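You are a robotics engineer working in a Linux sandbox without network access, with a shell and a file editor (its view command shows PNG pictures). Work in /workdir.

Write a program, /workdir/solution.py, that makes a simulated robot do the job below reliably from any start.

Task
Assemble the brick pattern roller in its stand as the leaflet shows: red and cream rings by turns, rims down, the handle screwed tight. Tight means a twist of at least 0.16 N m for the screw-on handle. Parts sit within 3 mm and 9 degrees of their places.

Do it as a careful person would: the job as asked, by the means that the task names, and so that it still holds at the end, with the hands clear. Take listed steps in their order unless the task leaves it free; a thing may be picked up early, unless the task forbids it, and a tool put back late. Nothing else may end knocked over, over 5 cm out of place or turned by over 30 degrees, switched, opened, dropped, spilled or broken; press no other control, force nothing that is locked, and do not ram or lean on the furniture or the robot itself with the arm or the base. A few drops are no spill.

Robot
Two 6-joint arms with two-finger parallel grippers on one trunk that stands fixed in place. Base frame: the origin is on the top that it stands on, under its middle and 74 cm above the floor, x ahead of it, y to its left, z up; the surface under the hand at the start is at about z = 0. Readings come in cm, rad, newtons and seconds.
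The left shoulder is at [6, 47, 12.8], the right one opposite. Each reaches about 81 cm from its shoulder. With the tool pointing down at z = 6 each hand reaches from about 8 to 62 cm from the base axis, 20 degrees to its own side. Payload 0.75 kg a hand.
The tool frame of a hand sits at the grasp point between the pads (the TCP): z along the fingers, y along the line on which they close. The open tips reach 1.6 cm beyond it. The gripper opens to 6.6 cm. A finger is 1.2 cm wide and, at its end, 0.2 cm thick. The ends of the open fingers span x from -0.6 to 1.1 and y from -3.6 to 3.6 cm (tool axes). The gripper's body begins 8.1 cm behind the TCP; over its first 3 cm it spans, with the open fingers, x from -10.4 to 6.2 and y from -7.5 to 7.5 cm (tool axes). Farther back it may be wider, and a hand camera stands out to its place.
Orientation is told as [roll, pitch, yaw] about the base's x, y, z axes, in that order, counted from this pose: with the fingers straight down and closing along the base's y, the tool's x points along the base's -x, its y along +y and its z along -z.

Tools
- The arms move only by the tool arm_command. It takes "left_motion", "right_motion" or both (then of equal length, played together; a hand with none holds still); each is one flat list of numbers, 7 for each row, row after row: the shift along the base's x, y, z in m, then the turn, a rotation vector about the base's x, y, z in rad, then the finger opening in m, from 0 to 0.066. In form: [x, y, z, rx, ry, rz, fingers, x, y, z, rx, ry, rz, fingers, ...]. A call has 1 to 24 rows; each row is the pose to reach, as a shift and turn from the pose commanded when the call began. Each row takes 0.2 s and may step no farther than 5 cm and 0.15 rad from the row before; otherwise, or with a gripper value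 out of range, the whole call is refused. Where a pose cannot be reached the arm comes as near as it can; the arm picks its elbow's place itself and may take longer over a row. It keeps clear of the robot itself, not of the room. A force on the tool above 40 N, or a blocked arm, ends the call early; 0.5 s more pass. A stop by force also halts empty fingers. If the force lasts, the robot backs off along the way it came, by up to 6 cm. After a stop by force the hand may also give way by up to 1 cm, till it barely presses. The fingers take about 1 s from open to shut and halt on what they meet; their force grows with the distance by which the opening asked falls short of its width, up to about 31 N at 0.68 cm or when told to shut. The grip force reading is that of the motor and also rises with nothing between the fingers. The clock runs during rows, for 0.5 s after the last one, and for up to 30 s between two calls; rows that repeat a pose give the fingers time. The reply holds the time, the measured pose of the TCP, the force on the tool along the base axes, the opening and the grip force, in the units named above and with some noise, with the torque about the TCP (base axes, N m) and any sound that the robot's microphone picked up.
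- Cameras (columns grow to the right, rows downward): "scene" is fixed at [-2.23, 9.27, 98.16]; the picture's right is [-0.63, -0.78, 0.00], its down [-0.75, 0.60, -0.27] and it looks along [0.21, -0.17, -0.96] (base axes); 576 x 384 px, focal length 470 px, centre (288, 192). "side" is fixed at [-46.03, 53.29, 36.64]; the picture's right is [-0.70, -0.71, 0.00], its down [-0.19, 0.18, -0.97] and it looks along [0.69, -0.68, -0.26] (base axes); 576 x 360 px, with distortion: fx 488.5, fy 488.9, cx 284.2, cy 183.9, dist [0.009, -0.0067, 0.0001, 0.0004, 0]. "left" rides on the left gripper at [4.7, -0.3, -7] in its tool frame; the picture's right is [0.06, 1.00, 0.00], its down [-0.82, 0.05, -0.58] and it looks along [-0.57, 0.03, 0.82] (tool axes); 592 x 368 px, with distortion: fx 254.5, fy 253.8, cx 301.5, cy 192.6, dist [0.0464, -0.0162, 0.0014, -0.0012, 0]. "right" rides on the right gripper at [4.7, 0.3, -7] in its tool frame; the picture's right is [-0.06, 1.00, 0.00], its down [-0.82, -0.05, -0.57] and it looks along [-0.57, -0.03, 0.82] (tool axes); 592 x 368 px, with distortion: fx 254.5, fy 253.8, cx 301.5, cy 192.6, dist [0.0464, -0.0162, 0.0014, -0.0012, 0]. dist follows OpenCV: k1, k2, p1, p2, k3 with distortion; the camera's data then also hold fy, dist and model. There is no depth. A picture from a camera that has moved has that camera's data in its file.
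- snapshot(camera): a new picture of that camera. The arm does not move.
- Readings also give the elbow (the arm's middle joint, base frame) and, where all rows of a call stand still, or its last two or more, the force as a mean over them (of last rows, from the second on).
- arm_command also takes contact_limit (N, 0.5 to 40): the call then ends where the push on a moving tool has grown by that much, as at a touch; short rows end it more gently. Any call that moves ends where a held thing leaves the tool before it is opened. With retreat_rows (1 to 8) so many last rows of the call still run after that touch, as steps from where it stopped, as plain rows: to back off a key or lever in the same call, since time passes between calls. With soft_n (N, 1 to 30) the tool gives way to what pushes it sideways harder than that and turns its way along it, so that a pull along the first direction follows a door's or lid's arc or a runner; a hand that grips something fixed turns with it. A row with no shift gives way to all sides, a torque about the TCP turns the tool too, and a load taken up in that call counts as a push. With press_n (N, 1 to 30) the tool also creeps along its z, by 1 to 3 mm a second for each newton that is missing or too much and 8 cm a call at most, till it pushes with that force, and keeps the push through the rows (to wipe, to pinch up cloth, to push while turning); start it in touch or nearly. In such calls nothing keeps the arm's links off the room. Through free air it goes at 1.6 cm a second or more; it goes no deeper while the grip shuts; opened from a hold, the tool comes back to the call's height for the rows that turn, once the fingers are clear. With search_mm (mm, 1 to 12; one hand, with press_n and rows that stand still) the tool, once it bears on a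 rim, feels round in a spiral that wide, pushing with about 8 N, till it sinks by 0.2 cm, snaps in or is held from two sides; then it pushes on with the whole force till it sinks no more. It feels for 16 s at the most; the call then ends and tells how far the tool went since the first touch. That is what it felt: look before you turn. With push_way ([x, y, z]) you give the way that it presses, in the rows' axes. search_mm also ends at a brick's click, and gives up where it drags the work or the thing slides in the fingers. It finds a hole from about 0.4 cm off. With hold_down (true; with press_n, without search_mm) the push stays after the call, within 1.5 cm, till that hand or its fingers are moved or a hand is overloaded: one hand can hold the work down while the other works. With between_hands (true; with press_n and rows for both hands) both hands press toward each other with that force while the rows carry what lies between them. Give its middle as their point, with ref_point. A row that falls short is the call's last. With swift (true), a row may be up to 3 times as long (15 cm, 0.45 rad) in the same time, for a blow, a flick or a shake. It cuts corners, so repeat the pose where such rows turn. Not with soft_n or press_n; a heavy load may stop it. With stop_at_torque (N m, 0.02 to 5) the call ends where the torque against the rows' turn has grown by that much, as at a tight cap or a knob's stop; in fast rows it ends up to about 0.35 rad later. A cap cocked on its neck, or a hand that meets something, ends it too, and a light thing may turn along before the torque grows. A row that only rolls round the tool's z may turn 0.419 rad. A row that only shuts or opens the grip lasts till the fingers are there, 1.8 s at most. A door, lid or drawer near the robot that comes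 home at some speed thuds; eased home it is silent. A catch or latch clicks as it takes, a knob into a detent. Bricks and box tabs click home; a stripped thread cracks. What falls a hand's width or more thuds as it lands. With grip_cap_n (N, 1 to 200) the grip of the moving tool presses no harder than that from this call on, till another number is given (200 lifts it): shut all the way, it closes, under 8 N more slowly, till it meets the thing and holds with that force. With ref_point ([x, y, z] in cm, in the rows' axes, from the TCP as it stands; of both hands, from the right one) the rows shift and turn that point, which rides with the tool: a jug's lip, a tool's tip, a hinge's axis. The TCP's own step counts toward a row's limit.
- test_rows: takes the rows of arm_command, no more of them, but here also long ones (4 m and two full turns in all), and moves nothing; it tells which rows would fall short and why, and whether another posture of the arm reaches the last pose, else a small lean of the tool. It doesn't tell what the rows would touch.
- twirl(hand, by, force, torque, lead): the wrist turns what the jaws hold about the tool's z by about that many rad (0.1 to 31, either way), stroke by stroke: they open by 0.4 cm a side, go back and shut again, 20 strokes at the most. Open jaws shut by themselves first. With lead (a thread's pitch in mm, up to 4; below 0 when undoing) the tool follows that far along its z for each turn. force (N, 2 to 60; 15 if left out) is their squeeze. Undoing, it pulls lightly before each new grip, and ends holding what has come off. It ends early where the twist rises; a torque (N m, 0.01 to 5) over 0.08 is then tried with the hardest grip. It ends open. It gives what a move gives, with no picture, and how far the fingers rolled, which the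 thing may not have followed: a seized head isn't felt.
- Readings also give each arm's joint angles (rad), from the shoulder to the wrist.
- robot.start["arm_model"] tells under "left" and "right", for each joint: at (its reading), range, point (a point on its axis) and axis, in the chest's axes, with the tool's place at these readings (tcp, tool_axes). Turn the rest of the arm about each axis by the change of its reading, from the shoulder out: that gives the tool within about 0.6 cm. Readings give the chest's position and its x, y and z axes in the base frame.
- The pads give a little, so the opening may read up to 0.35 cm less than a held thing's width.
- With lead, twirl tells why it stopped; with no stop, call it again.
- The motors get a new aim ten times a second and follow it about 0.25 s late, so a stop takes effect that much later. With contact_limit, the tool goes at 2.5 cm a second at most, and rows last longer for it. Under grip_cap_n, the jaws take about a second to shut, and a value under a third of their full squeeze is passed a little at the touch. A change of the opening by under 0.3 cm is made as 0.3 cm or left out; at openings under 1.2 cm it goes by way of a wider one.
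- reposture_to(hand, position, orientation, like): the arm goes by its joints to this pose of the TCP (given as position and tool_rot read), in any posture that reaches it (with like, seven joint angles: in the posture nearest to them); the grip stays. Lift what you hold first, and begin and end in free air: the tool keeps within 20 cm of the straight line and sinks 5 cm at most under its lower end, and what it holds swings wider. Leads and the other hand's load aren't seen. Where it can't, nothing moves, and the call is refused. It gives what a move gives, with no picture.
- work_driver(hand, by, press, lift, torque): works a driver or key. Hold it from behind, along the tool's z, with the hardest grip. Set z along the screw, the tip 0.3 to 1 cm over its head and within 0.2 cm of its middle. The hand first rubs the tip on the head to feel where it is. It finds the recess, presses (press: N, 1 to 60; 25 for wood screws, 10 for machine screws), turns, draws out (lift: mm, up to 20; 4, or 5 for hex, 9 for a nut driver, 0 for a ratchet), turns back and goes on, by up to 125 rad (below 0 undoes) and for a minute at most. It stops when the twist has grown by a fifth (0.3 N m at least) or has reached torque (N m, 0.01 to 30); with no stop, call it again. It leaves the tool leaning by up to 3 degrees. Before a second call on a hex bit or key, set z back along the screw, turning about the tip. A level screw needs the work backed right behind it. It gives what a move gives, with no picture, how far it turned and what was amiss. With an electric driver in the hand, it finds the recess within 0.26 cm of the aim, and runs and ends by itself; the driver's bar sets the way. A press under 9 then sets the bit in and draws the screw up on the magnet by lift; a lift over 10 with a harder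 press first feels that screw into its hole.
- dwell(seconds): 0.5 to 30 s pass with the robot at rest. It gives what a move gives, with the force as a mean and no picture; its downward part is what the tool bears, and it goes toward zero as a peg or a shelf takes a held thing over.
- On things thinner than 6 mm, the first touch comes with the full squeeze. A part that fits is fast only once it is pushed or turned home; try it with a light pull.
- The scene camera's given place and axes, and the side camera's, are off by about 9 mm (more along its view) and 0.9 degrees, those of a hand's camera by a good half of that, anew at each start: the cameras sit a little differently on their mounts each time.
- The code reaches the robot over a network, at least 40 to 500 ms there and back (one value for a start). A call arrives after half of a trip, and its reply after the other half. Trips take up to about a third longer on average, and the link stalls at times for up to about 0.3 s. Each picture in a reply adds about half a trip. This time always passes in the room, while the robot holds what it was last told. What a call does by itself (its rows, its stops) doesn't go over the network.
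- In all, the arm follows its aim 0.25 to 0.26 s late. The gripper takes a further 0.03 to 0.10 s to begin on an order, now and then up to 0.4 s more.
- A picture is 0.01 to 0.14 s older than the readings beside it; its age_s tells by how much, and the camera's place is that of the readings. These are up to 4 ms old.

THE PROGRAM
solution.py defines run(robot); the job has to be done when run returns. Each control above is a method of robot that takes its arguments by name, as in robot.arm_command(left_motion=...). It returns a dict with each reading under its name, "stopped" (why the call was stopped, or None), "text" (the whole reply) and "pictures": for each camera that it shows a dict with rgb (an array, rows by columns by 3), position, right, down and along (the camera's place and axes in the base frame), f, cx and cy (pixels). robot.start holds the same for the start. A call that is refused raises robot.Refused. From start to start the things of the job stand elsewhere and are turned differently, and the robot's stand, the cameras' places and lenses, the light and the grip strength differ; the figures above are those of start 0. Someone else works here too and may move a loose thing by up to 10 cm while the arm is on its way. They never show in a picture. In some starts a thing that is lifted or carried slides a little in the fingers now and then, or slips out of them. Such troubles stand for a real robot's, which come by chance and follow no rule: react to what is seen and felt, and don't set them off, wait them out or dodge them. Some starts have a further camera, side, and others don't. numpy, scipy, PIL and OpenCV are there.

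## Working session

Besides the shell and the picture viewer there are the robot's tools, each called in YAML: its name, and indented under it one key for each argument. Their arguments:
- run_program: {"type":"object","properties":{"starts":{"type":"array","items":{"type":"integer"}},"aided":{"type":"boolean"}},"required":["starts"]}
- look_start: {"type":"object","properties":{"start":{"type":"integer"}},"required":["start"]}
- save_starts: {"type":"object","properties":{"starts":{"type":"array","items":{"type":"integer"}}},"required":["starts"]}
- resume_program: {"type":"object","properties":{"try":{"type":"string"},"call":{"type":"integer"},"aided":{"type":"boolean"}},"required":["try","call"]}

Start 0 reads:
t: 0.0
left_position: [32.54, 13.45, 21.83]
left_tool_rot: [0.012, 0.01, -0.005]
left_wrist_force: [0.3, -0.3, 0.9]
left_moment: [0.02, 0.02, 0.0]
left_gripper_width: 6.6
left_finger_force: 0.0
left_joint angles: [0.901, 0.248, 0.0, 1.276, 0.0, 1.634, 0.895]
left_elbow: [14.22, 36.7, 40.4]
right_position: [36.42, -20.29, 21.87]
right_tool_rot: [-0.01, 0.009, 0.005]
right_wrist_force: [-0.6, 0.3, 0.0]
right_moment: [0.0, 0.05, 0.0]
right_gripper_width: 6.6
right_finger_force: 0.2
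right_joint angles: [0.721, 0.164, 0.0, 1.393, -0.002, 1.599, 0.716]
right_elbow: [14.11, -39.91, 41.38]
chest position: [0.01, -0.01, 12.79]
chest axes: [[1.0, 0.0, 0.0], [0.0, 1.0, 0.0], [0.0, 0.0, 1.0]]
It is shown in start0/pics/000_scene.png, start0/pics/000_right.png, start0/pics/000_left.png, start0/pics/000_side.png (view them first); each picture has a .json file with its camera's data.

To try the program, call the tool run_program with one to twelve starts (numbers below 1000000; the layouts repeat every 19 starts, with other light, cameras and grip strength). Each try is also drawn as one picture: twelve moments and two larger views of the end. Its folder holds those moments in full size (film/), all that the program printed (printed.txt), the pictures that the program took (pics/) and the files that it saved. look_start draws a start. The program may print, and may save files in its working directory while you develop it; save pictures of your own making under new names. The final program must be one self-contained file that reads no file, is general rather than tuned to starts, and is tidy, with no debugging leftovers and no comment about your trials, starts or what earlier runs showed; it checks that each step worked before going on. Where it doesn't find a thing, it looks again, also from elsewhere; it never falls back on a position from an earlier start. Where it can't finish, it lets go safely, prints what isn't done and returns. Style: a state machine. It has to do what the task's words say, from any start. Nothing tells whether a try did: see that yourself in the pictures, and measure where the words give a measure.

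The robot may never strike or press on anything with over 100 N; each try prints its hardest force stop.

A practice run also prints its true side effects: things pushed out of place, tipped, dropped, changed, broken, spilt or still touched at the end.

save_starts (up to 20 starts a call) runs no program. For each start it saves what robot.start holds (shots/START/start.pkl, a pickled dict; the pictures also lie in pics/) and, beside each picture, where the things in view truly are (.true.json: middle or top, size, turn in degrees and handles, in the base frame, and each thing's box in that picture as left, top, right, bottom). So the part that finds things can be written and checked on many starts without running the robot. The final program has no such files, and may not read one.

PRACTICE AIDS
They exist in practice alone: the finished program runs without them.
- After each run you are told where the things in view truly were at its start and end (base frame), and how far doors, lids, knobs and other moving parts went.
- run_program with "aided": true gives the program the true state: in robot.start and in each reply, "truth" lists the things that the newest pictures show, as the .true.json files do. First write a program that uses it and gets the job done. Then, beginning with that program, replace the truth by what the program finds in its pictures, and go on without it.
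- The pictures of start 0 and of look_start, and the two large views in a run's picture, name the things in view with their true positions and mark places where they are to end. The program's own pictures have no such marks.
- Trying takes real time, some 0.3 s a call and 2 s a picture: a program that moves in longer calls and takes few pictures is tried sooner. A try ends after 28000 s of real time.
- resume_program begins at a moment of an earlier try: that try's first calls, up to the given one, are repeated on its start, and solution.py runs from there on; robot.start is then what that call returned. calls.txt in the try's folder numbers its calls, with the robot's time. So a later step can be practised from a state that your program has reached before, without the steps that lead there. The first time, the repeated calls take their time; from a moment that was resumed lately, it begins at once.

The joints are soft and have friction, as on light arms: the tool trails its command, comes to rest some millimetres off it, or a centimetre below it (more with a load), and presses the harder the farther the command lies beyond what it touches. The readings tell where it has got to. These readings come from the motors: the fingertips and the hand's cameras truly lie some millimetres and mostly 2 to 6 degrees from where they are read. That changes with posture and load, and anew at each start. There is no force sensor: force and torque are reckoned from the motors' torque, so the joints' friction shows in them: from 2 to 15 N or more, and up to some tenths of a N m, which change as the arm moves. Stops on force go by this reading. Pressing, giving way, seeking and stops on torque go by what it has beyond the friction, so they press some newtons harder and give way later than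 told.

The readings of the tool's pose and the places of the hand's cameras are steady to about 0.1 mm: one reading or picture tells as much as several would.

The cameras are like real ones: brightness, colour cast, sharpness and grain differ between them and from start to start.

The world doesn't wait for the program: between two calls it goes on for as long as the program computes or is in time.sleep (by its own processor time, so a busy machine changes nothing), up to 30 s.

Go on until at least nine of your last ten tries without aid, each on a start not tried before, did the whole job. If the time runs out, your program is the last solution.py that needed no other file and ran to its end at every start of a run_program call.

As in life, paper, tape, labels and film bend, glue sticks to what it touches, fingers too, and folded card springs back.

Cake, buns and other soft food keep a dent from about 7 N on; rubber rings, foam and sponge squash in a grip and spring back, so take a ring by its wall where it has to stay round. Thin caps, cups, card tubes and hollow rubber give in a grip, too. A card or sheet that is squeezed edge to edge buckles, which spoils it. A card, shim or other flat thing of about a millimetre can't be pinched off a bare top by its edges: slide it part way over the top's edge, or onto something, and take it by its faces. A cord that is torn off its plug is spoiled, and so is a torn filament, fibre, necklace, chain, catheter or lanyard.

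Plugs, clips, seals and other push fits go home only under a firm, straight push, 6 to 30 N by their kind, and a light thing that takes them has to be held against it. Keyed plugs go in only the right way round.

```bash
cd /workdir; ls -laR . | head -50; nproc; free -g; python3 --version; pip list 2>/dev/null | head -50
```

```text
.:
total 16
drwxr-xr-x  4 agent agent 4096 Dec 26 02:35 .
drwxr-xr-x 22 root  root  4096 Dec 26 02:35 ..
drwxr-xr-x  2 agent agent 4096 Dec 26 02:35 pics
drwxr-xr-x  3 agent agent 4096 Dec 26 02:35 start0

./pics:
total 8
drwxr-xr-x 2 agent agent 4096 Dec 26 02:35 .
drwxr-xr-x 4 agent agent 4096 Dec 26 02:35 ..

./start0:
total 12
drwxr-xr-x 3 agent agent 4096 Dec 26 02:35 .
drwxr-xr-x 4 agent agent 4096 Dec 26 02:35 ..
drwxr-xr-x 2 agent agent 4096 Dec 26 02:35 pics

./start0/pics:
total 1180
drwxr-xr-x 2 agent agent   4096 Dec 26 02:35 .
drwxr-xr-x 3 agent agent   4096 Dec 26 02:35 ..
-rw-r--r-- 1 agent agent    273 Jan  1  1970 000_left.json
-rw-r--r-- 1 agent agent 256876 Jan  1  1970 000_left.png
-rw-r--r-- 1 agent agent    277 Jan  1  1970 000_right.json
-rw-r--r-- 1 agent agent 250949 Jan  1  1970 000_right.png
-rw-r--r-- 1 agent agent    195 Jan  1  1970 000_scene.json
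-rw-r--r-- 1 agent agent 373653 Jan  1  1970 000_scene.png
-rw-r--r-- 1 agent agent    274 Jan  1  1970 000_side.json
-rw-r--r-- 1 agent agent 292410 Jan  1  1970 000_side.png
2
               total        used        free      shared  buff/cache   available
Mem:               3           0           3           0           0           3
Swap:              0           0           0
Python 3.13.15
```

View /workdir/start0/pics/000_scene.png

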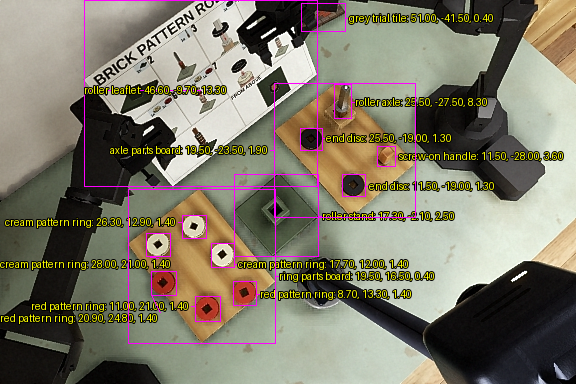

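View /workdir/start0/pics/000_right.png

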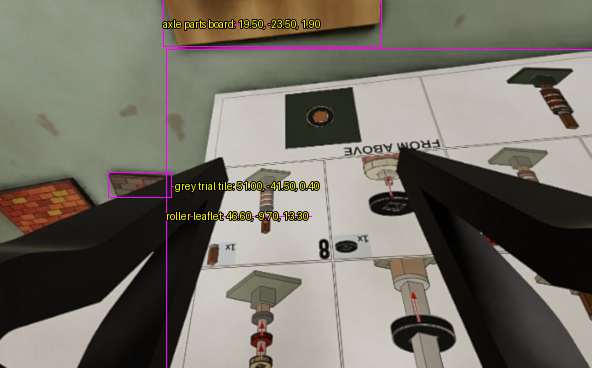

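View /workdir/start0/pics/000_left.png

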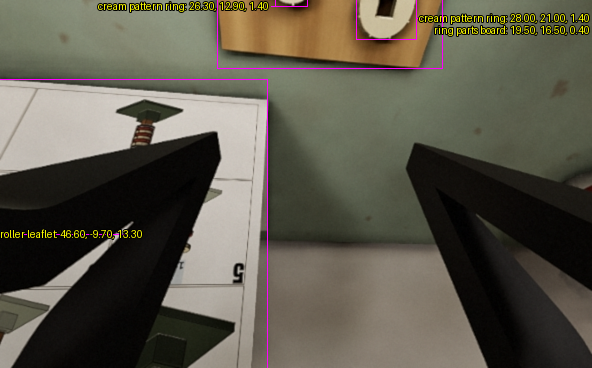

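View /workdir/start0/pics/000_side.png

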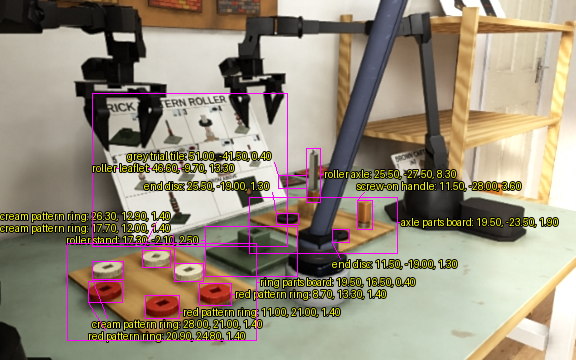

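save_starts:
  starts: [0,1,2,3,4,5,6,7,8,9,10,11,12,13,14,15,16,17,18]

```text
shots/0: start.pkl, pics/000_scene.true.json, pics/000_right.true.json, pics/000_left.true.json, pics/000_side.true.json
shots/1: start.pkl, pics/000_scene.true.json, pics/000_right.true.json, pics/000_left.true.json, pics/000_side.true.json
shots/2: start.pkl, pics/000_scene.true.json, pics/000_right.true.json, pics/000_left.true.json, pics/000_side.true.json
shots/3: start.pkl, pics/000_scene.true.json, pics/000_right.true.json, pics/000_left.true.json, pics/000_side.true.json
shots/4: start.pkl, pics/000_scene.true.json, pics/000_right.true.json, pics/000_left.true.json, pics/000_side.true.json
shots/5: start.pkl, pics/000_scene.true.json, pics/000_right.true.json, pics/000_left.true.json, pics/000_side.true.json
shots/6: start.pkl, pics/000_scene.true.json, pics/000_right.true.json, pics/000_left.true.json, pics/000_side.true.json
shots/7: start.pkl, pics/000_scene.true.json, pics/000_right.true.json, pics/000_left.true.json, pics/000_side.true.json
shots/8: start.pkl, pics/000_scene.true.json, pics/000_right.true.json, pics/000_left.true.json, pics/000_side.true.json
shots/9: start.pkl, pics/000_scene.true.json, pics/000_right.true.json, pics/000_left.true.json, pics/000_side.true.json
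shots/10: start.pkl, pics/000_scene.true.json, pics/000_right.true.json, pics/000_left.true.json, pics/000_side.true.json
shots/11: start.pkl, pics/000_scene.true.json, pics/000_right.true.json, pics/000_left.true.json, pics/000_side.true.json
shots/12: start.pkl, pics/000_scene.true.json, pics/000_right.true.json, pics/000_left.true.json, pics/000_side.true.json
shots/13: start.pkl, pics/000_scene.true.json, pics/000_right.true.json, pics/000_left.true.json, pics/000_side.true.json
shots/14: start.pkl, pics/000_scene.true.json, pics/000_right.true.json, pics/000_left.true.json, pics/000_side.true.json
shots/15: start.pkl, pics/000_scene.true.json, pics/000_right.true.json, pics/000_left.true.json, pics/000_side.true.json
shots/16: start.pkl, pics/000_scene.true.json, pics/000_right.true.json, pics/000_left.true.json, pics/000_side.true.json
shots/17: start.pkl, pics/000_scene.true.json, pics/000_right.true.json, pics/000_left.true.json, pics/000_side.true.json
shots/18: start.pkl, pics/000_scene.true.json, pics/000_right.true.json, pics/000_left.true.json, pics/000_side.true.json
```

```bash
cd /workdir; cat start0/pics/*.json; python3 -c "
import numpy, scipy, cv2, PIL; print(numpy.__version__, scipy.__version__, cv2.__version__, PIL.__version__)
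"; python3 -c "import matplotlib" ; python3 -c "import torch"; python3 -c "import sklearn"; python3 -c "import mujoco"; which gcc g++ cc
```

```text
{"position": [27.98, 13.08, 28.88], "right": [-0.0549, 0.9984, 0.0133], "down": [0.8226, 0.0377, 0.5673], "along": [0.566, 0.0421, -0.8233], "f": 254.5, "cx": 301.5, "cy": 192.6, "fy": 253.8, "dist": [0.0464, -0.0162, 0.0014, -0.0012, 0], "model": "radial", "age_s": 0.047}{"position": [31.84, -19.94, 28.88], "right": [0.0537, 0.9985, -0.0111], "down": [0.8227, -0.0378, 0.5673], "along": [0.5661, -0.0396, -0.8235], "f": 254.5, "cx": 301.5, "cy": 192.6, "fy": 253.8, "dist": [0.0464, -0.0162, 0.0014, -0.0012, 0], "model": "radial", "age_s": 0.036}{"position": [-2.23, 9.27, 98.16], "right": [-0.6279, -0.7783, 0.0], "down": [-0.7484, 0.6038, -0.2746], "along": [0.2137, -0.1724, -0.9616], "f": 470.3, "cx": 288.0, "cy": 192.0, "age_s": 0.051}{"position": [-46.03, 53.29, 36.64], "right": [-0.7014, -0.7128, 0.0], "down": [-0.1852, 0.1822, -0.9657], "along": [0.6883, -0.6773, -0.2598], "f": 488.5, "cx": 284.2, "cy": 183.9, "fy": 488.9, "dist": [0.009, -0.0067, 0.0001, 0.0004, 0], "model": "radial", "age_s": 0.049}2.3.5 1.16.1 4.12.0 12.3.0Traceback (most recent call last):
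  File "<string>", line 1, in <module>
    import matplotlib
ModuleNotFoundError: No module named 'matplotlib'
Traceback (most recent call last):
  File "<string>", line 1, in <module>
    import torch
ModuleNotFoundError: No module named 'torch'
Traceback (most recent call last):
  File "<string>", line 1, in <module>
    import sklearn
ModuleNotFoundError: No module named 'sklearn'
which: no gcc in (/usr/local/sbin:/usr/local/bin:/usr/sbin:/usr/bin:/sbin:/bin)
which: no g++ in (/usr/local/sbin:/usr/local/bin:/usr/sbin:/usr/bin:/sbin:/bin)
which: no cc in (/usr/local/sbin:/usr/local/bin:/usr/sbin:/usr/bin:/sbin:/bin)
```

```bash
cd /workdir; ls shots/0 shots/0/pics; python3 -c "
import pickle, json
d=pickle.load(open('shots/0/start.pkl','rb'))
for k,v in d.items():
    if k=='pictures':
        for c,p in v.items():
            print(c,{a:(b.shape if a=='rgb' else b) for a,b in p.items()})
    else: print(k,':',v)
"; cat shots/0/pics/000_scene.true.json
```

```text
shots/0:
pics
start.pkl

shots/0/pics:
000_left.json
000_left.png
000_left.true.json
000_right.json
000_right.png
000_right.true.json
000_scene.json
000_scene.png
000_scene.true.json
000_side.json
000_side.png
000_side.true.json
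stopped : None
text : t: 0.0
left_position: [32.54, 13.45, 21.83]
left_tool_rot: [0.012, 0.01, -0.005]
left_wrist_force: [0.3, -0.3, 0.9]
left_moment: [0.02, 0.02, 0.0]
left_gripper_width: 6.6
left_finger_force: 0.0
left_joint angles: [0.901, 0.248, 0.0, 1.276, 0.0, 1.634, 0.895]
left_elbow: [14.22, 36.7, 40.4]
right_position: [36.42, -20.29, 21.87]
right_tool_rot: [-0.01, 0.009, 0.005]
right_wrist_force: [-0.6, 0.3, 0.0]
right_moment: [0.0, 0.05, 0.0]
right_gripper_width: 6.6
right_finger_force: 0.2
right_joint angles: [0.721, 0.164, 0.0, 1.393, -0.002, 1.599, 0.716]
right_elbow: [14.11, -39.91, 41.38]
chest position: [0.01, -0.01, 12.79]
chest axes: [[1.0, 0.0, 0.0], [0.0, 1.0, 0.0], [0.0, 0.0, 1.0]]
t : 0.0
left_position : [32.54, 13.45, 21.83]
left_tool_rot : [0.012, 0.01, -0.005]
left_wrist_force : [0.3, -0.3, 0.9]
left_moment : [0.02, 0.02, 0.0]
left_gripper_width : 6.6
left_finger_force : 0.0
left_joint angles : [0.901, 0.248, 0.0, 1.276, 0.0, 1.634, 0.895]
left_elbow : [14.22, 36.7, 40.4]
right_position : [36.42, -20.29, 21.87]
right_tool_rot : [-0.01, 0.009, 0.005]
right_wrist_force : [-0.6, 0.3, 0.0]
right_moment : [0.0, 0.05, 0.0]
right_gripper_width : 6.6
right_finger_force : 0.2
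right_joint angles : [0.721, 0.164, 0.0, 1.393, -0.002, 1.599, 0.716]
right_elbow : [14.11, -39.91, 41.38]
chest position : [0.01, -0.01, 12.79]
chest axes : [[1.0, 0.0, 0.0], [0.0, 1.0, 0.0], [0.0, 0.0, 1.0]]
scene {'position': array([-2.23,  9.27, 98.16]), 'right': array([-0.6279, -0.7783,  0.    ]), 'down': array([-0.7484,  0.6038, -0.2746]), 'along': array([ 0.2137, -0.1724, -0.9616]), 'f': 470.3, 'cx': 288.0, 'cy': 192.0, 'age_s': 0.051, 'rgb': (384, 576, 3)}
right {'position': array([ 31.84, -19.94,  28.88]), 'right': array([ 0.0537,  0.9985, -0.0111]), 'down': array([ 0.8227, -0.0378,  0.5673]), 'along': array([ 0.5661, -0.0396, -0.8235]), 'f': 254.5, 'cx': 301.5, 'cy': 192.6, 'fy': 253.8, 'dist': array([ 0.0464, -0.0162,  0.0014, -0.0012,  0.    ]), 'model': 'radial', 'age_s': 0.036, 'rgb': (368, 592, 3)}
left {'position': array([27.98, 13.08, 28.88]), 'right': array([-0.0549,  0.9984,  0.0133]), 'down': array([0.8226, 0.0377, 0.5673]), 'along': array([ 0.566 ,  0.0421, -0.8233]), 'f': 254.5, 'cx': 301.5, 'cy': 192.6, 'fy': 253.8, 'dist': array([ 0.0464, -0.0162,  0.0014, -0.0012,  0.    ]), 'model': 'radial', 'age_s': 0.047, 'rgb': (368, 592, 3)}
side {'position': array([-46.03,  53.29,  36.64]), 'right': array([-0.7014, -0.7128,  0.    ]), 'down': array([-0.1852,  0.1822, -0.9657]), 'along': array([ 0.6883, -0.6773, -0.2598]), 'f': 488.5, 'cx': 284.2, 'cy': 183.9, 'fy': 488.9, 'dist': array([ 0.009 , -0.0067,  0.0001,  0.0004,  0.    ]), 'model': 'radial', 'age_s': 0.049, 'rgb': (360, 576, 3)}
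arm_model : {'left': {'at': [0.90111, 0.24853, 0.0, 1.27636, 0.00052, 1.63328, 0.895], 'range': [[-3.05433, 3.05433], [-1.81514, 1.22173], [0.0, 0.0], [0.03491, 3.10669], [-3.05433, 3.05433], [-1.8326, 2.19911], [-3.05433, 3.05433]], 'point': [[6.0, 47.0, -4.8], [6.0, 47.0, 0.0], [6.0, 47.0, 0.0], [14.16, 36.69, 27.62], [26.56, 21.02, 28.53], [32.77, 13.19, 28.99], [32.65, 13.33, 18.52]], 'axis': [[0.0, 0.0, -1.0], [0.784, 0.6207, 0.0], [0.0, 0.0, 0.0], [0.784, 0.6207, 0.0], [-0.6201, 0.7832, -0.0458], [0.7841, 0.6207, -0.0004], [0.0106, -0.0127, 0.9999]], 'slides': [False, False, False, False, False, False, False], 'tcp': [32.56, 13.45, 9.02], 'tool_axes': [[-0.9999, 0.0054, 0.0099], [0.0055, 0.9999, 0.0127], [-0.0098, 0.0127, -0.9999]]}, 'right': {'at': [0.72152, 0.16371, 0.0, 1.39365, -0.0014, 1.59907, 0.71471], 'range': [[-3.05433, 3.05433], [-1.81514, 1.22173], [0.0, 0.0], [0.03491, 3.10669], [-3.05433, 3.05433], [-1.8326, 2.19911], [-3.05433, 3.05433]], 'point': [[6.0, -47.0, -4.8], [6.0, -47.0, 0.0], [6.0, -47.0, 0.0], [14.08, -39.89, 28.63], [29.1, -26.68, 28.9], [36.6, -20.08, 29.04], [36.5, -20.19, 18.57]], 'axis': [[0.0, 0.0, 1.0], [-0.6605, 0.7508, 0.0], [0.0, 0.0, 0.0], [-0.6605, 0.7508, 0.0], [0.7508, 0.6604, 0.0135], [-0.6605, 0.7508, -0.0013], [-0.0103, -0.0108, -0.9999]], 'slides': [False, False, False, False, False, False, False], 'tcp': [36.41, -20.29, 9.07], 'tool_axes': [[-0.9999, -0.0059, 0.0095], [-0.006, 0.9999, -0.0107], [-0.0095, -0.0108, -0.9999]]}}
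{"time_s": 0.0, "things": [{"name": "roller stand", "centre": [17.3, -2.1, 2.5], "size": [13.0, 13.0, 5.0], "yaw": -89.0, "tilt": 0, "foot_top_z": [0.0, 5.0], "box": [234, 174, 318, 256]}, {"name": "roller axle", "centre": [25.5, -27.5, 8.3], "size": [3.0, 3.0, 14.6], "yaw": -90.0, "tilt": 0, "foot_top_z": [1.0, 15.6], "box": [334, 84, 351, 118]}, {"name": "end disc", "centre": [11.5, -19.0, 1.3], "size": [4.8, 4.8, 0.9], "yaw": -90.0, "tilt": 0, "foot_top_z": [0.8, 1.7], "box": [342, 174, 365, 196]}, {"name": "red pattern ring", "centre": [11.0, 21.0, 1.4], "size": [4.5, 4.5, 1.1], "yaw": -90.0, "tilt": 0, "foot_top_z": [0.8, 1.9], "box": [195, 296, 220, 321]}, {"name": "cream pattern ring", "centre": [17.7, 12.0, 1.4], "size": [4.5, 4.5, 1.1], "yaw": 1.0, "tilt": 0, "foot_top_z": [0.8, 1.9], "box": [211, 243, 234, 267]}, {"name": "red pattern ring", "centre": [8.7, 13.3, 1.4], "size": [4.5, 4.5, 1.1], "yaw": 76.0, "tilt": 0, "foot_top_z": [0.8, 1.9], "box": [233, 281, 256, 305]}, {"name": "cream pattern ring", "centre": [28.0, 21.0, 1.4], "size": [4.5, 4.5, 1.1], "yaw": -90.0, "tilt": 0, "foot_top_z": [0.8, 1.9], "box": [146, 233, 170, 256]}, {"name": "red pattern ring", "centre": [20.9, 24.8, 1.4], "size": [4.5, 4.5, 1.1], "yaw": -85.0, "tilt": 0, "foot_top_z": [0.8, 1.9], "box": [151, 271, 176, 295]}, {"name": "cream pattern ring", "centre": [26.3, 12.9, 1.4], "size": [4.5, 4.5, 1.1], "yaw": -59.0, "tilt": 0, "foot_top_z": [0.8, 1.9], "box": [182, 215, 206, 238]}, {"name": "end disc", "centre": [25.5, -19.0, 1.3], "size": [4.8, 4.8, 0.9], "yaw": -90.0, "tilt": 0, "foot_top_z": [0.8, 1.7], "box": [300, 128, 322, 150]}, {"name": "screw-on handle", "centre": [11.5, -28.0, 3.6], "size": [2.7, 2.7, 5.5], "yaw": -90.0, "tilt": 0, "foot_top_z": [0.8, 6.3], "box": [377, 146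, 395, 166]}, {"name": "roller leaflet", "centre": [46.6, -9.7, 13.3], "size": [42.0, 19.3, 26.5], "yaw": -89.0, "tilt": 0, "foot_top_z": [0.0, 26.5], "box": [84, 0, 317, 186]}, {"name": "ring parts board", "centre": [19.5, 16.5, 0.4], "size": [19.0, 26.0, 0.8], "yaw": -90.0, "tilt": 0, "foot_top_z": [0.0, 0.8], "box": [128, 189, 275, 343]}, {"name": "axle parts board", "centre": [19.5, -23.5, 1.9], "size": [19.0, 26.0, 3.8], "yaw": -90.0, "tilt": 0, "foot_top_z": [0.0, 3.8], "box": [274, 83, 415, 217]}, {"name": "grey trial tile", "centre": [51.0, -41.5, 0.4], "size": [13.0, 9.0, 0.8], "yaw": -99.0, "tilt": 0, "foot_top_z": [0.0, 0.8], "box": [301, 3, 345, 31]}]}
```

```bash
cd /workdir; mkdir -p v; cat > mont.py <<'E'
import pickle, numpy as np, cv2, sys
def load(s): return pickle.load(open(f'shots/{s}/start.pkl','rb'))
def montage(ims, cols, labels=None):
    h=max(i.shape[0] for i in ims); w=max(i.shape[1] for i in ims)
    rows=(len(ims)+cols-1)//cols
    M=np.zeros((rows*h,cols*w,3),np.uint8)
    for k,i in enumerate(ims):
        r,c=divmod(k,cols); M[r*h:r*h+i.shape[0],c*w:c*w+i.shape[1]]=i
        if labels: cv2.putText(M,str(labels[k]),(c*w+4,r*h+16),cv2.FONT_HERSHEY_SIMPLEX,0.55,(255,255,0),2)
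    return M
def save(p,rgb): cv2.imwrite(p,rgb[...,::-1])
if __name__=='__main__':
    for n,ss in enumerate([range(0,9),range(9,19)]):
        save(f'v/scene{n}.png',montage([load(s)['pictures']['scene']['rgb'] for s in ss],3,list(ss)))
E
python3 mont.py; python3 -c "
import json
for s in range(19):
    t=json.load(open(f'shots/{s}/pics/000_scene.true.json'))['things']
    print('---',s)
    for x in sorted(t,key=lambda x:x['name']):
        print('  ',x['name'],x['centre'],x['size'],x['yaw'],x['tilt'],x['foot_top_z'], {k:v for k,v in x.items() if k not in ('name','centre','size','yaw','tilt','foot_top_z','box')} or '')
" | head -130
```

```text
--- 0
   axle parts board [19.5, -23.5, 1.9] [19.0, 26.0, 3.8] -90.0 0 [0.0, 3.8] 
   cream pattern ring [17.7, 12.0, 1.4] [4.5, 4.5, 1.1] 1.0 0 [0.8, 1.9] 
   cream pattern ring [28.0, 21.0, 1.4] [4.5, 4.5, 1.1] -90.0 0 [0.8, 1.9] 
   cream pattern ring [26.3, 12.9, 1.4] [4.5, 4.5, 1.1] -59.0 0 [0.8, 1.9] 
   end disc [11.5, -19.0, 1.3] [4.8, 4.8, 0.9] -90.0 0 [0.8, 1.7] 
   end disc [25.5, -19.0, 1.3] [4.8, 4.8, 0.9] -90.0 0 [0.8, 1.7] 
   grey trial tile [51.0, -41.5, 0.4] [13.0, 9.0, 0.8] -99.0 0 [0.0, 0.8] 
   red pattern ring [11.0, 21.0, 1.4] [4.5, 4.5, 1.1] -90.0 0 [0.8, 1.9] 
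   red pattern ring [8.7, 13.3, 1.4] [4.5, 4.5, 1.1] 76.0 0 [0.8, 1.9] 
   red pattern ring [20.9, 24.8, 1.4] [4.5, 4.5, 1.1] -85.0 0 [0.8, 1.9] 
   ring parts board [19.5, 16.5, 0.4] [19.0, 26.0, 0.8] -90.0 0 [0.0, 0.8] 
   roller axle [25.5, -27.5, 8.3] [3.0, 3.0, 14.6] -90.0 0 [1.0, 15.6] 
   roller leaflet [46.6, -9.7, 13.3] [42.0, 19.3, 26.5] -89.0 0 [0.0, 26.5] 
   roller stand [17.3, -2.1, 2.5] [13.0, 13.0, 5.0] -89.0 0 [0.0, 5.0] 
   screw-on handle [11.5, -28.0, 3.6] [2.7, 2.7, 5.5] -90.0 0 [0.8, 6.3] 
--- 1
   axle parts board [19.5, -23.5, 1.9] [19.0, 26.0, 3.8] -90.0 0 [0.0, 3.8] 
   cream pattern ring [18.2, 14.4, 1.4] [4.5, 4.5, 1.1] 76.0 0 [0.8, 1.9] 
   cream pattern ring [31.2, 23.1, 1.4] [4.5, 4.5, 1.1] -78.0 0 [0.8, 1.9] 
   cream pattern ring [33.3, 11.1, 1.2] [4.5, 4.5, 1.1] 60.0 16 [-0.2, 2.6] 
   end disc [11.5, -19.0, 1.3] [4.8, 4.8, 0.9] -90.0 0 [0.8, 1.7] 
   end disc [25.5, -19.0, 1.3] [4.8, 4.8, 0.9] -90.0 0 [0.8, 1.7] 
   grey trial tile [51.0, -41.5, 0.4] [13.0, 9.0, 0.8] -99.0 0 [0.0, 0.8] 
   red pattern ring [11.2, 22.1, 1.4] [4.5, 4.5, 1.1] -90.0 0 [0.8, 1.9] 
   red pattern ring [11.1, 13.1, 1.4] [4.5, 4.5, 1.1] -90.0 0 [0.8, 1.9] 
   red pattern ring [19.7, 22.1, 1.4] [4.5, 4.5, 1.1] -90.0 0 [0.8, 1.9] 
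   ring parts board [19.7, 17.6, 0.4] [19.0, 26.0, 0.8] -90.0 0 [0.0, 0.8] 
   roller axle [43.8, -21.1, 1.4] [3.0, 3.0, 14.6] -73.0 94 [-0.6, 3.4] 
   roller leaflet [48.6, 1.3, 13.3] [42.0, 19.3, 26.5] -90.0 0 [0.0, 26.5] 
   roller stand [17.5, -2.0, 2.5] [13.0, 13.0, 5.0] -97.0 0 [0.0, 5.0] 
   screw-on handle [11.5, -28.0, 3.6] [2.7, 2.7, 5.5] -90.0 0 [0.8, 6.3] 
--- 2
   axle parts board [29.5, -28.5, 1.9] [19.0, 26.0, 3.8] -90.0 0 [0.0, 3.8] 
   cream pattern ring [29.5, 7.0, 1.4] [4.5, 4.5, 1.1] -90.0 0 [0.8, 1.9] 
   cream pattern ring [38.0, 16.0, 1.4] [4.5, 4.5, 1.1] -90.0 0 [0.8, 1.9] 
   cream pattern ring [39.1, 8.5, 1.4] [4.5, 4.5, 1.1] 108.0 0 [0.8, 1.9] 
   end disc [21.5, -24.0, 1.3] [4.8, 4.8, 0.9] -90.0 0 [0.8, 1.7] 
   end disc [35.5, -24.0, 1.3] [4.8, 4.8, 0.9] -90.0 0 [0.8, 1.7] 
   grey trial tile [61.0, -46.5, 0.4] [13.0, 9.0, 0.8] -99.0 0 [0.0, 0.8] 
   red pattern ring [16.6, 16.8, 1.4] [4.5, 4.5, 1.1] 90.0 0 [0.8, 1.9] 
   red pattern ring [21.0, 7.0, 1.4] [4.5, 4.5, 1.1] -90.0 0 [0.8, 1.9] 
   red pattern ring [29.2, 19.3, 1.4] [4.5, 4.5, 1.1] 170.0 0 [0.8, 1.9] 
   ring parts board [29.5, 11.5, 0.4] [19.0, 26.0, 0.8] -90.0 0 [0.0, 0.8] 
   roller axle [35.5, -32.5, 8.3] [3.0, 3.0, 14.6] -90.0 0 [1.0, 15.6] 
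   roller leaflet [57.1, -10.6, 13.3] [42.0, 19.3, 26.5] -86.0 0 [0.0, 26.5] 
   roller stand [28.5, -9.1, 2.5] [13.0, 13.0, 5.0] -82.0 0 [0.0, 5.0] 
   screw-on handle [21.5, -33.0, 3.6] [2.7, 2.7, 5.5] -90.0 0 [0.8, 6.3] 
--- 3
   axle parts board [14.5, -18.5, 1.9] [19.0, 26.0, 3.8] -90.0 0 [0.0, 3.8] 
   cream pattern ring [14.5, 17.0, 1.4] [4.5, 4.5, 1.1] -90.0 0 [0.8, 1.9] 
   cream pattern ring [27.8, 31.9, 1.1] [4.5, 4.5, 1.1] 89.0 15 [-0.1, 2.4] 
   cream pattern ring [22.8, 21.5, 1.4] [4.5, 4.5, 1.1] -174.0 0 [0.8, 1.9] 
   end disc [6.5, -14.0, 1.3] [4.8, 4.8, 0.9] -90.0 0 [0.8, 1.7] 
   end disc [20.5, -14.0, 1.3] [4.8, 4.8, 0.9] -90.0 0 [0.8, 1.7] 
   grey trial tile [46.0, -36.5, 0.4] [13.0, 9.0, 0.8] -99.0 0 [0.0, 0.8] 
   red pattern ring [6.7, 24.1, 1.4] [4.5, 4.5, 1.1] 31.0 0 [0.8, 1.9] 
   red pattern ring [6.0, 17.0, 1.4] [4.5, 4.5, 1.1] -90.0 0 [0.8, 1.9] 
   red pattern ring [14.1, 30.9, 1.4] [4.5, 4.5, 1.1] -69.0 0 [0.8, 1.9] 
   red trial tile [46.0, -53.5, 0.4] [13.0, 9.0, 0.8] -84.0 0 [0.0, 0.8] 
   ring parts board [14.5, 21.5, 0.4] [19.0, 26.0, 0.8] -90.0 0 [0.0, 0.8] 
   roller axle [20.5, -22.5, 8.3] [3.0, 3.0, 14.6] -90.0 0 [1.0, 15.6] 
   roller stand [14.4, 3.8, 2.5] [13.0, 13.0, 5.0] -88.0 0 [0.0, 5.0] 
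   screw-on handle [6.5, -23.0, 3.6] [2.7, 2.7, 5.5] -90.0 0 [0.8, 6.3] 
   sealed plaster tub [43.5, 61.5, 6.4] [13.4, 13.4, 12.7] -75.0 0 [0.0, 12.7] 
--- 4
   axle parts board [24.5, -28.5, 1.9] [19.0, 26.0, 3.8] -90.0 0 [0.0, 3.8] 
   cream pattern ring [24.5, 7.0, 1.4] [4.5, 4.5, 1.1] -90.0 0 [0.8, 1.9] 
   cream pattern ring [38.1, 10.6, 1.2] [4.5, 4.5, 1.1] -91.0 17 [0.0, 2.4] 
   cream pattern ring [30.8, 8.6, 1.4] [4.5, 4.5, 1.1] 82.0 0 [0.8, 1.9] 
   end disc [38.6, -30.4, 1.0] [4.8, 4.8, 0.9] -177.0 14 [0.0, 2.0] 
   end disc [30.5, -24.0, 1.3] [4.8, 4.8, 0.9] -90.0 0 [0.8, 1.7] 
   grey trial tile [56.0, -46.5, 0.4] [13.0, 9.0, 0.8] -99.0 0 [0.0, 0.8] 
   red pattern ring [13.9, 16.0, 1.4] [4.5, 4.5, 1.1] 135.0 0 [0.8, 1.9] 
   red pattern ring [16.0, 7.0, 1.4] [4.5, 4.5, 1.1] -90.0 0 [0.8, 1.9] 
   red pattern ring [24.4, 17.2, 1.4] [4.5, 4.5, 1.1] -27.0 0 [0.8, 1.9] 
   ring parts board [24.5, 11.5, 0.4] [19.0, 26.0, 0.8] -90.0 0 [0.0, 0.8] 
   roller axle [44.5, -22.2, 5.7] [3.0, 3.0, 14.6] -175.0 48 [-0.3, 11.8] 
   roller leaflet [53.7, -5.8, 13.3] [42.0, 19.3, 26.5] -89.0 0 [0.0, 26.5] 
   roller stand [21.4, -8.2, 2.5] [13.0, 13.0, 5.0] -79.0 0 [0.0, 5.0] 
   screw-on handle [16.5, -33.0, 3.6] [2.7, 2.7, 5.5] -90.0 0 [0.8, 6.3] 
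--- 5
   axle parts board [24.5, -23.5, 1.9] [19.0, 26.0, 3.8] -90.0 0 [0.0, 3.8] 
   cream pattern ring [24.5, 12.0, 1.4] [4.5, 4.5, 1.1] -90.0 0 [0.8, 1.9] 
   cream pattern ring [34.3, 22.8, 1.4] [4.5, 4.5, 1.1] -139.0 0 [0.8, 1.9] 
   cream pattern ring [33.0, 12.0, 1.4] [4.5, 4.5, 1.1] -90.0 0 [0.8, 1.9] 
   end disc [16.5, -19.0, 1.3] [4.8, 4.8, 0.9] -90.0 0 [0.8, 1.7] 
   end disc [30.5, -19.0, 1.3] [4.8, 4.8, 0.9] -90.0 0 [0.8, 1.7] 
   red pattern ring [16.4, 19.3, 1.4] [4.5, 4.5, 1.1] -109.0 0 [0.8, 1.9] 
   red pattern ring [16.0, 12.0, 1.4] [4.5, 4.5, 1.1] -90.0 0 [0.8, 1.9] 
   red pattern ring [25.1, 26.2, 1.3] [4.5, 4.5, 1.1] 141.0 20 [-0.3, 2.9] 
   ring parts board [24.5, 16.5, 0.4] [19.0, 26.0, 0.8] -90.0 0 [0.0, 0.8] 
   roller axle [43.6, -17.9, 5.8] [3.0, 3.0, 14.6] 0.0 47 [-0.3, 11.8] 
   roller leaflet [53.5, -5.8, 13.3] [42.0, 19.3, 26.5] -91.0 0 [0.0, 26.5] 
   roller stand [22.1, -2.8, 2.5] [13.0, 13.0, 5.0] -96.0 0 [0.0, 5.0] 
   screw-on handle [16.5, -28.0, 3.6] [2.7, 2.7, 5.5] -90.0 0 [0.8, 6.3] 
--- 6
   axle parts board [19.5, -23.5, 1.9] [19.0, 26.0, 3.8] -90.0 0 [0.0, 3.8] 
   cream pattern ring [18.2, 12.5, 1.4] [4.5, 4.5, 1.1] 103.0 0 [0.8, 1.9] 
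   cream pattern ring [28.0, 21.0, 1.4] [4.5, 4.5, 1.1] -90.0 0 [0.8, 1.9] 
   cream pattern ring [30.8, 12.8, 1.4] [4.5, 4.5, 1.1] 60.0 0 [0.8, 1.9] 
   end disc [33.2, -24.9, 1.1] [4.8, 4.8, 0.9] 93.0 15 [0.0, 2.2] 
   end disc [25.5, -19.0, 1.3] [4.8, 4.8, 0.9] -90.0 0 [0.8, 1.7] 
   grey trial tile [51.0, -41.5, 0.4] [13.0, 9.0, 0.8] -99.0 0 [0.0, 0.8] 
   red pattern ring [6.2, 21.6, 1.3] [4.5, 4.5, 1.1] -157.0 19 [-0.2, 2.7] 
   red pattern ring [8.0, 12.5, 1.4] [4.5, 4.5, 1.1] 171.0 0 [0.8, 1.9] 
   red pattern ring [18.4, 24.7, 1.4] [4.5, 4.5, 1.1] 6.0 0 [0.8, 1.9] 
   ring parts board [19.5, 16.5, 0.4] [19.0, 26.0, 0.8] -90.0 0 [0.0, 0.8] 
   roller axle [39.0, -18.1, 6.1] [3.0, 3.0, 14.6] 88.0 43 [-0.3, 12.5] 
   roller leaflet [47.7, -3.5, 13.3] [42.0, 19.3, 26.5] -90.0 0 [0.0, 26.5] 
   roller stand [17.4, -5.5, 2.5] [13.0, 13.0, 5.0] -90.0 0 [0.0, 5.0] 
   screw-on handle [11.5, -28.0, 3.6] [2.7, 2.7, 5.5] -90.0 0 [0.8, 6.3] 
--- 7
   axle parts board [24.5, -18.5, 1.9] [19.0, 26.0, 3.8] -90.0 0 [0.0, 3.8] 
   cream pattern ring [25.4, 19.1, 1.4] [4.5, 4.5, 1.1] -122.0 0 [0.8, 1.9] 
   cream pattern ring [37.9, 31.1, 1.1] [4.5, 4.5, 1.1] -84.0 15 [-0.2, 2.5] 
   cream pattern ring [33.0, 17.0, 1.4] [4.5, 4.5, 1.1] -90.0 0 [0.8, 1.9] 
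   end disc [16.5, -14.0, 1.3] [4.8, 4.8, 0.9] -90.0 0 [0.8, 1.7] 
   end disc [30.5, -14.0, 1.3] [4.8, 4.8, 0.9] -90.0 0 [0.8, 1.7] 
   grey trial tile [56.0, -36.5, 0.4] [13.0, 9.0, 0.8] -99.0 0 [0.0, 0.8] 
   red pattern ring [12.8, 26.6, 1.4] [4.5, 4.5, 1.1] -137.0 0 [0.8, 1.9] 
   red pattern ring [16.0, 17.0, 1.4] [4.5, 4.5, 1.1] -90.0 0 [0.8, 1.9] 
   red pattern ring [23.0, 29.2, 1.4] [4.5, 4.5, 1.1] -33.0 0 [0.8, 1.9] 
   ring parts board [24.5, 21.5, 0.4] [19.0, 26.0, 0.8] -90.0 0 [0.0, 0.8] 
   roller axle [37.1, -24.8, 8.1] [3.0, 3.0, 14.6] 13.0 0 [0.8, 15.4] 
   roller leaflet [52.1, -2.4, 13.3] [42.0, 19.3, 26.5] -90.0 0 [0.0, 26.5] 
   roller stand [22.2, 3.0, 2.5] [13.0, 13.0, 5.0] -83.0 0 [0.0, 5.0] 
   screw-on handle [16.5, -23.0, 3.6] [2.7, 2.7, 5.5] -90.0 0 [0.8, 6.3] 
   sealed plaster tub [53.5, 61.5, 6.4] [13.4, 13.4, 12.7] -75.0 0 [0.0, 12.7] 
--- 8Exception ignored on flushing sys.stdout:
BrokenPipeError: [Errno 32] Broken pipe
```

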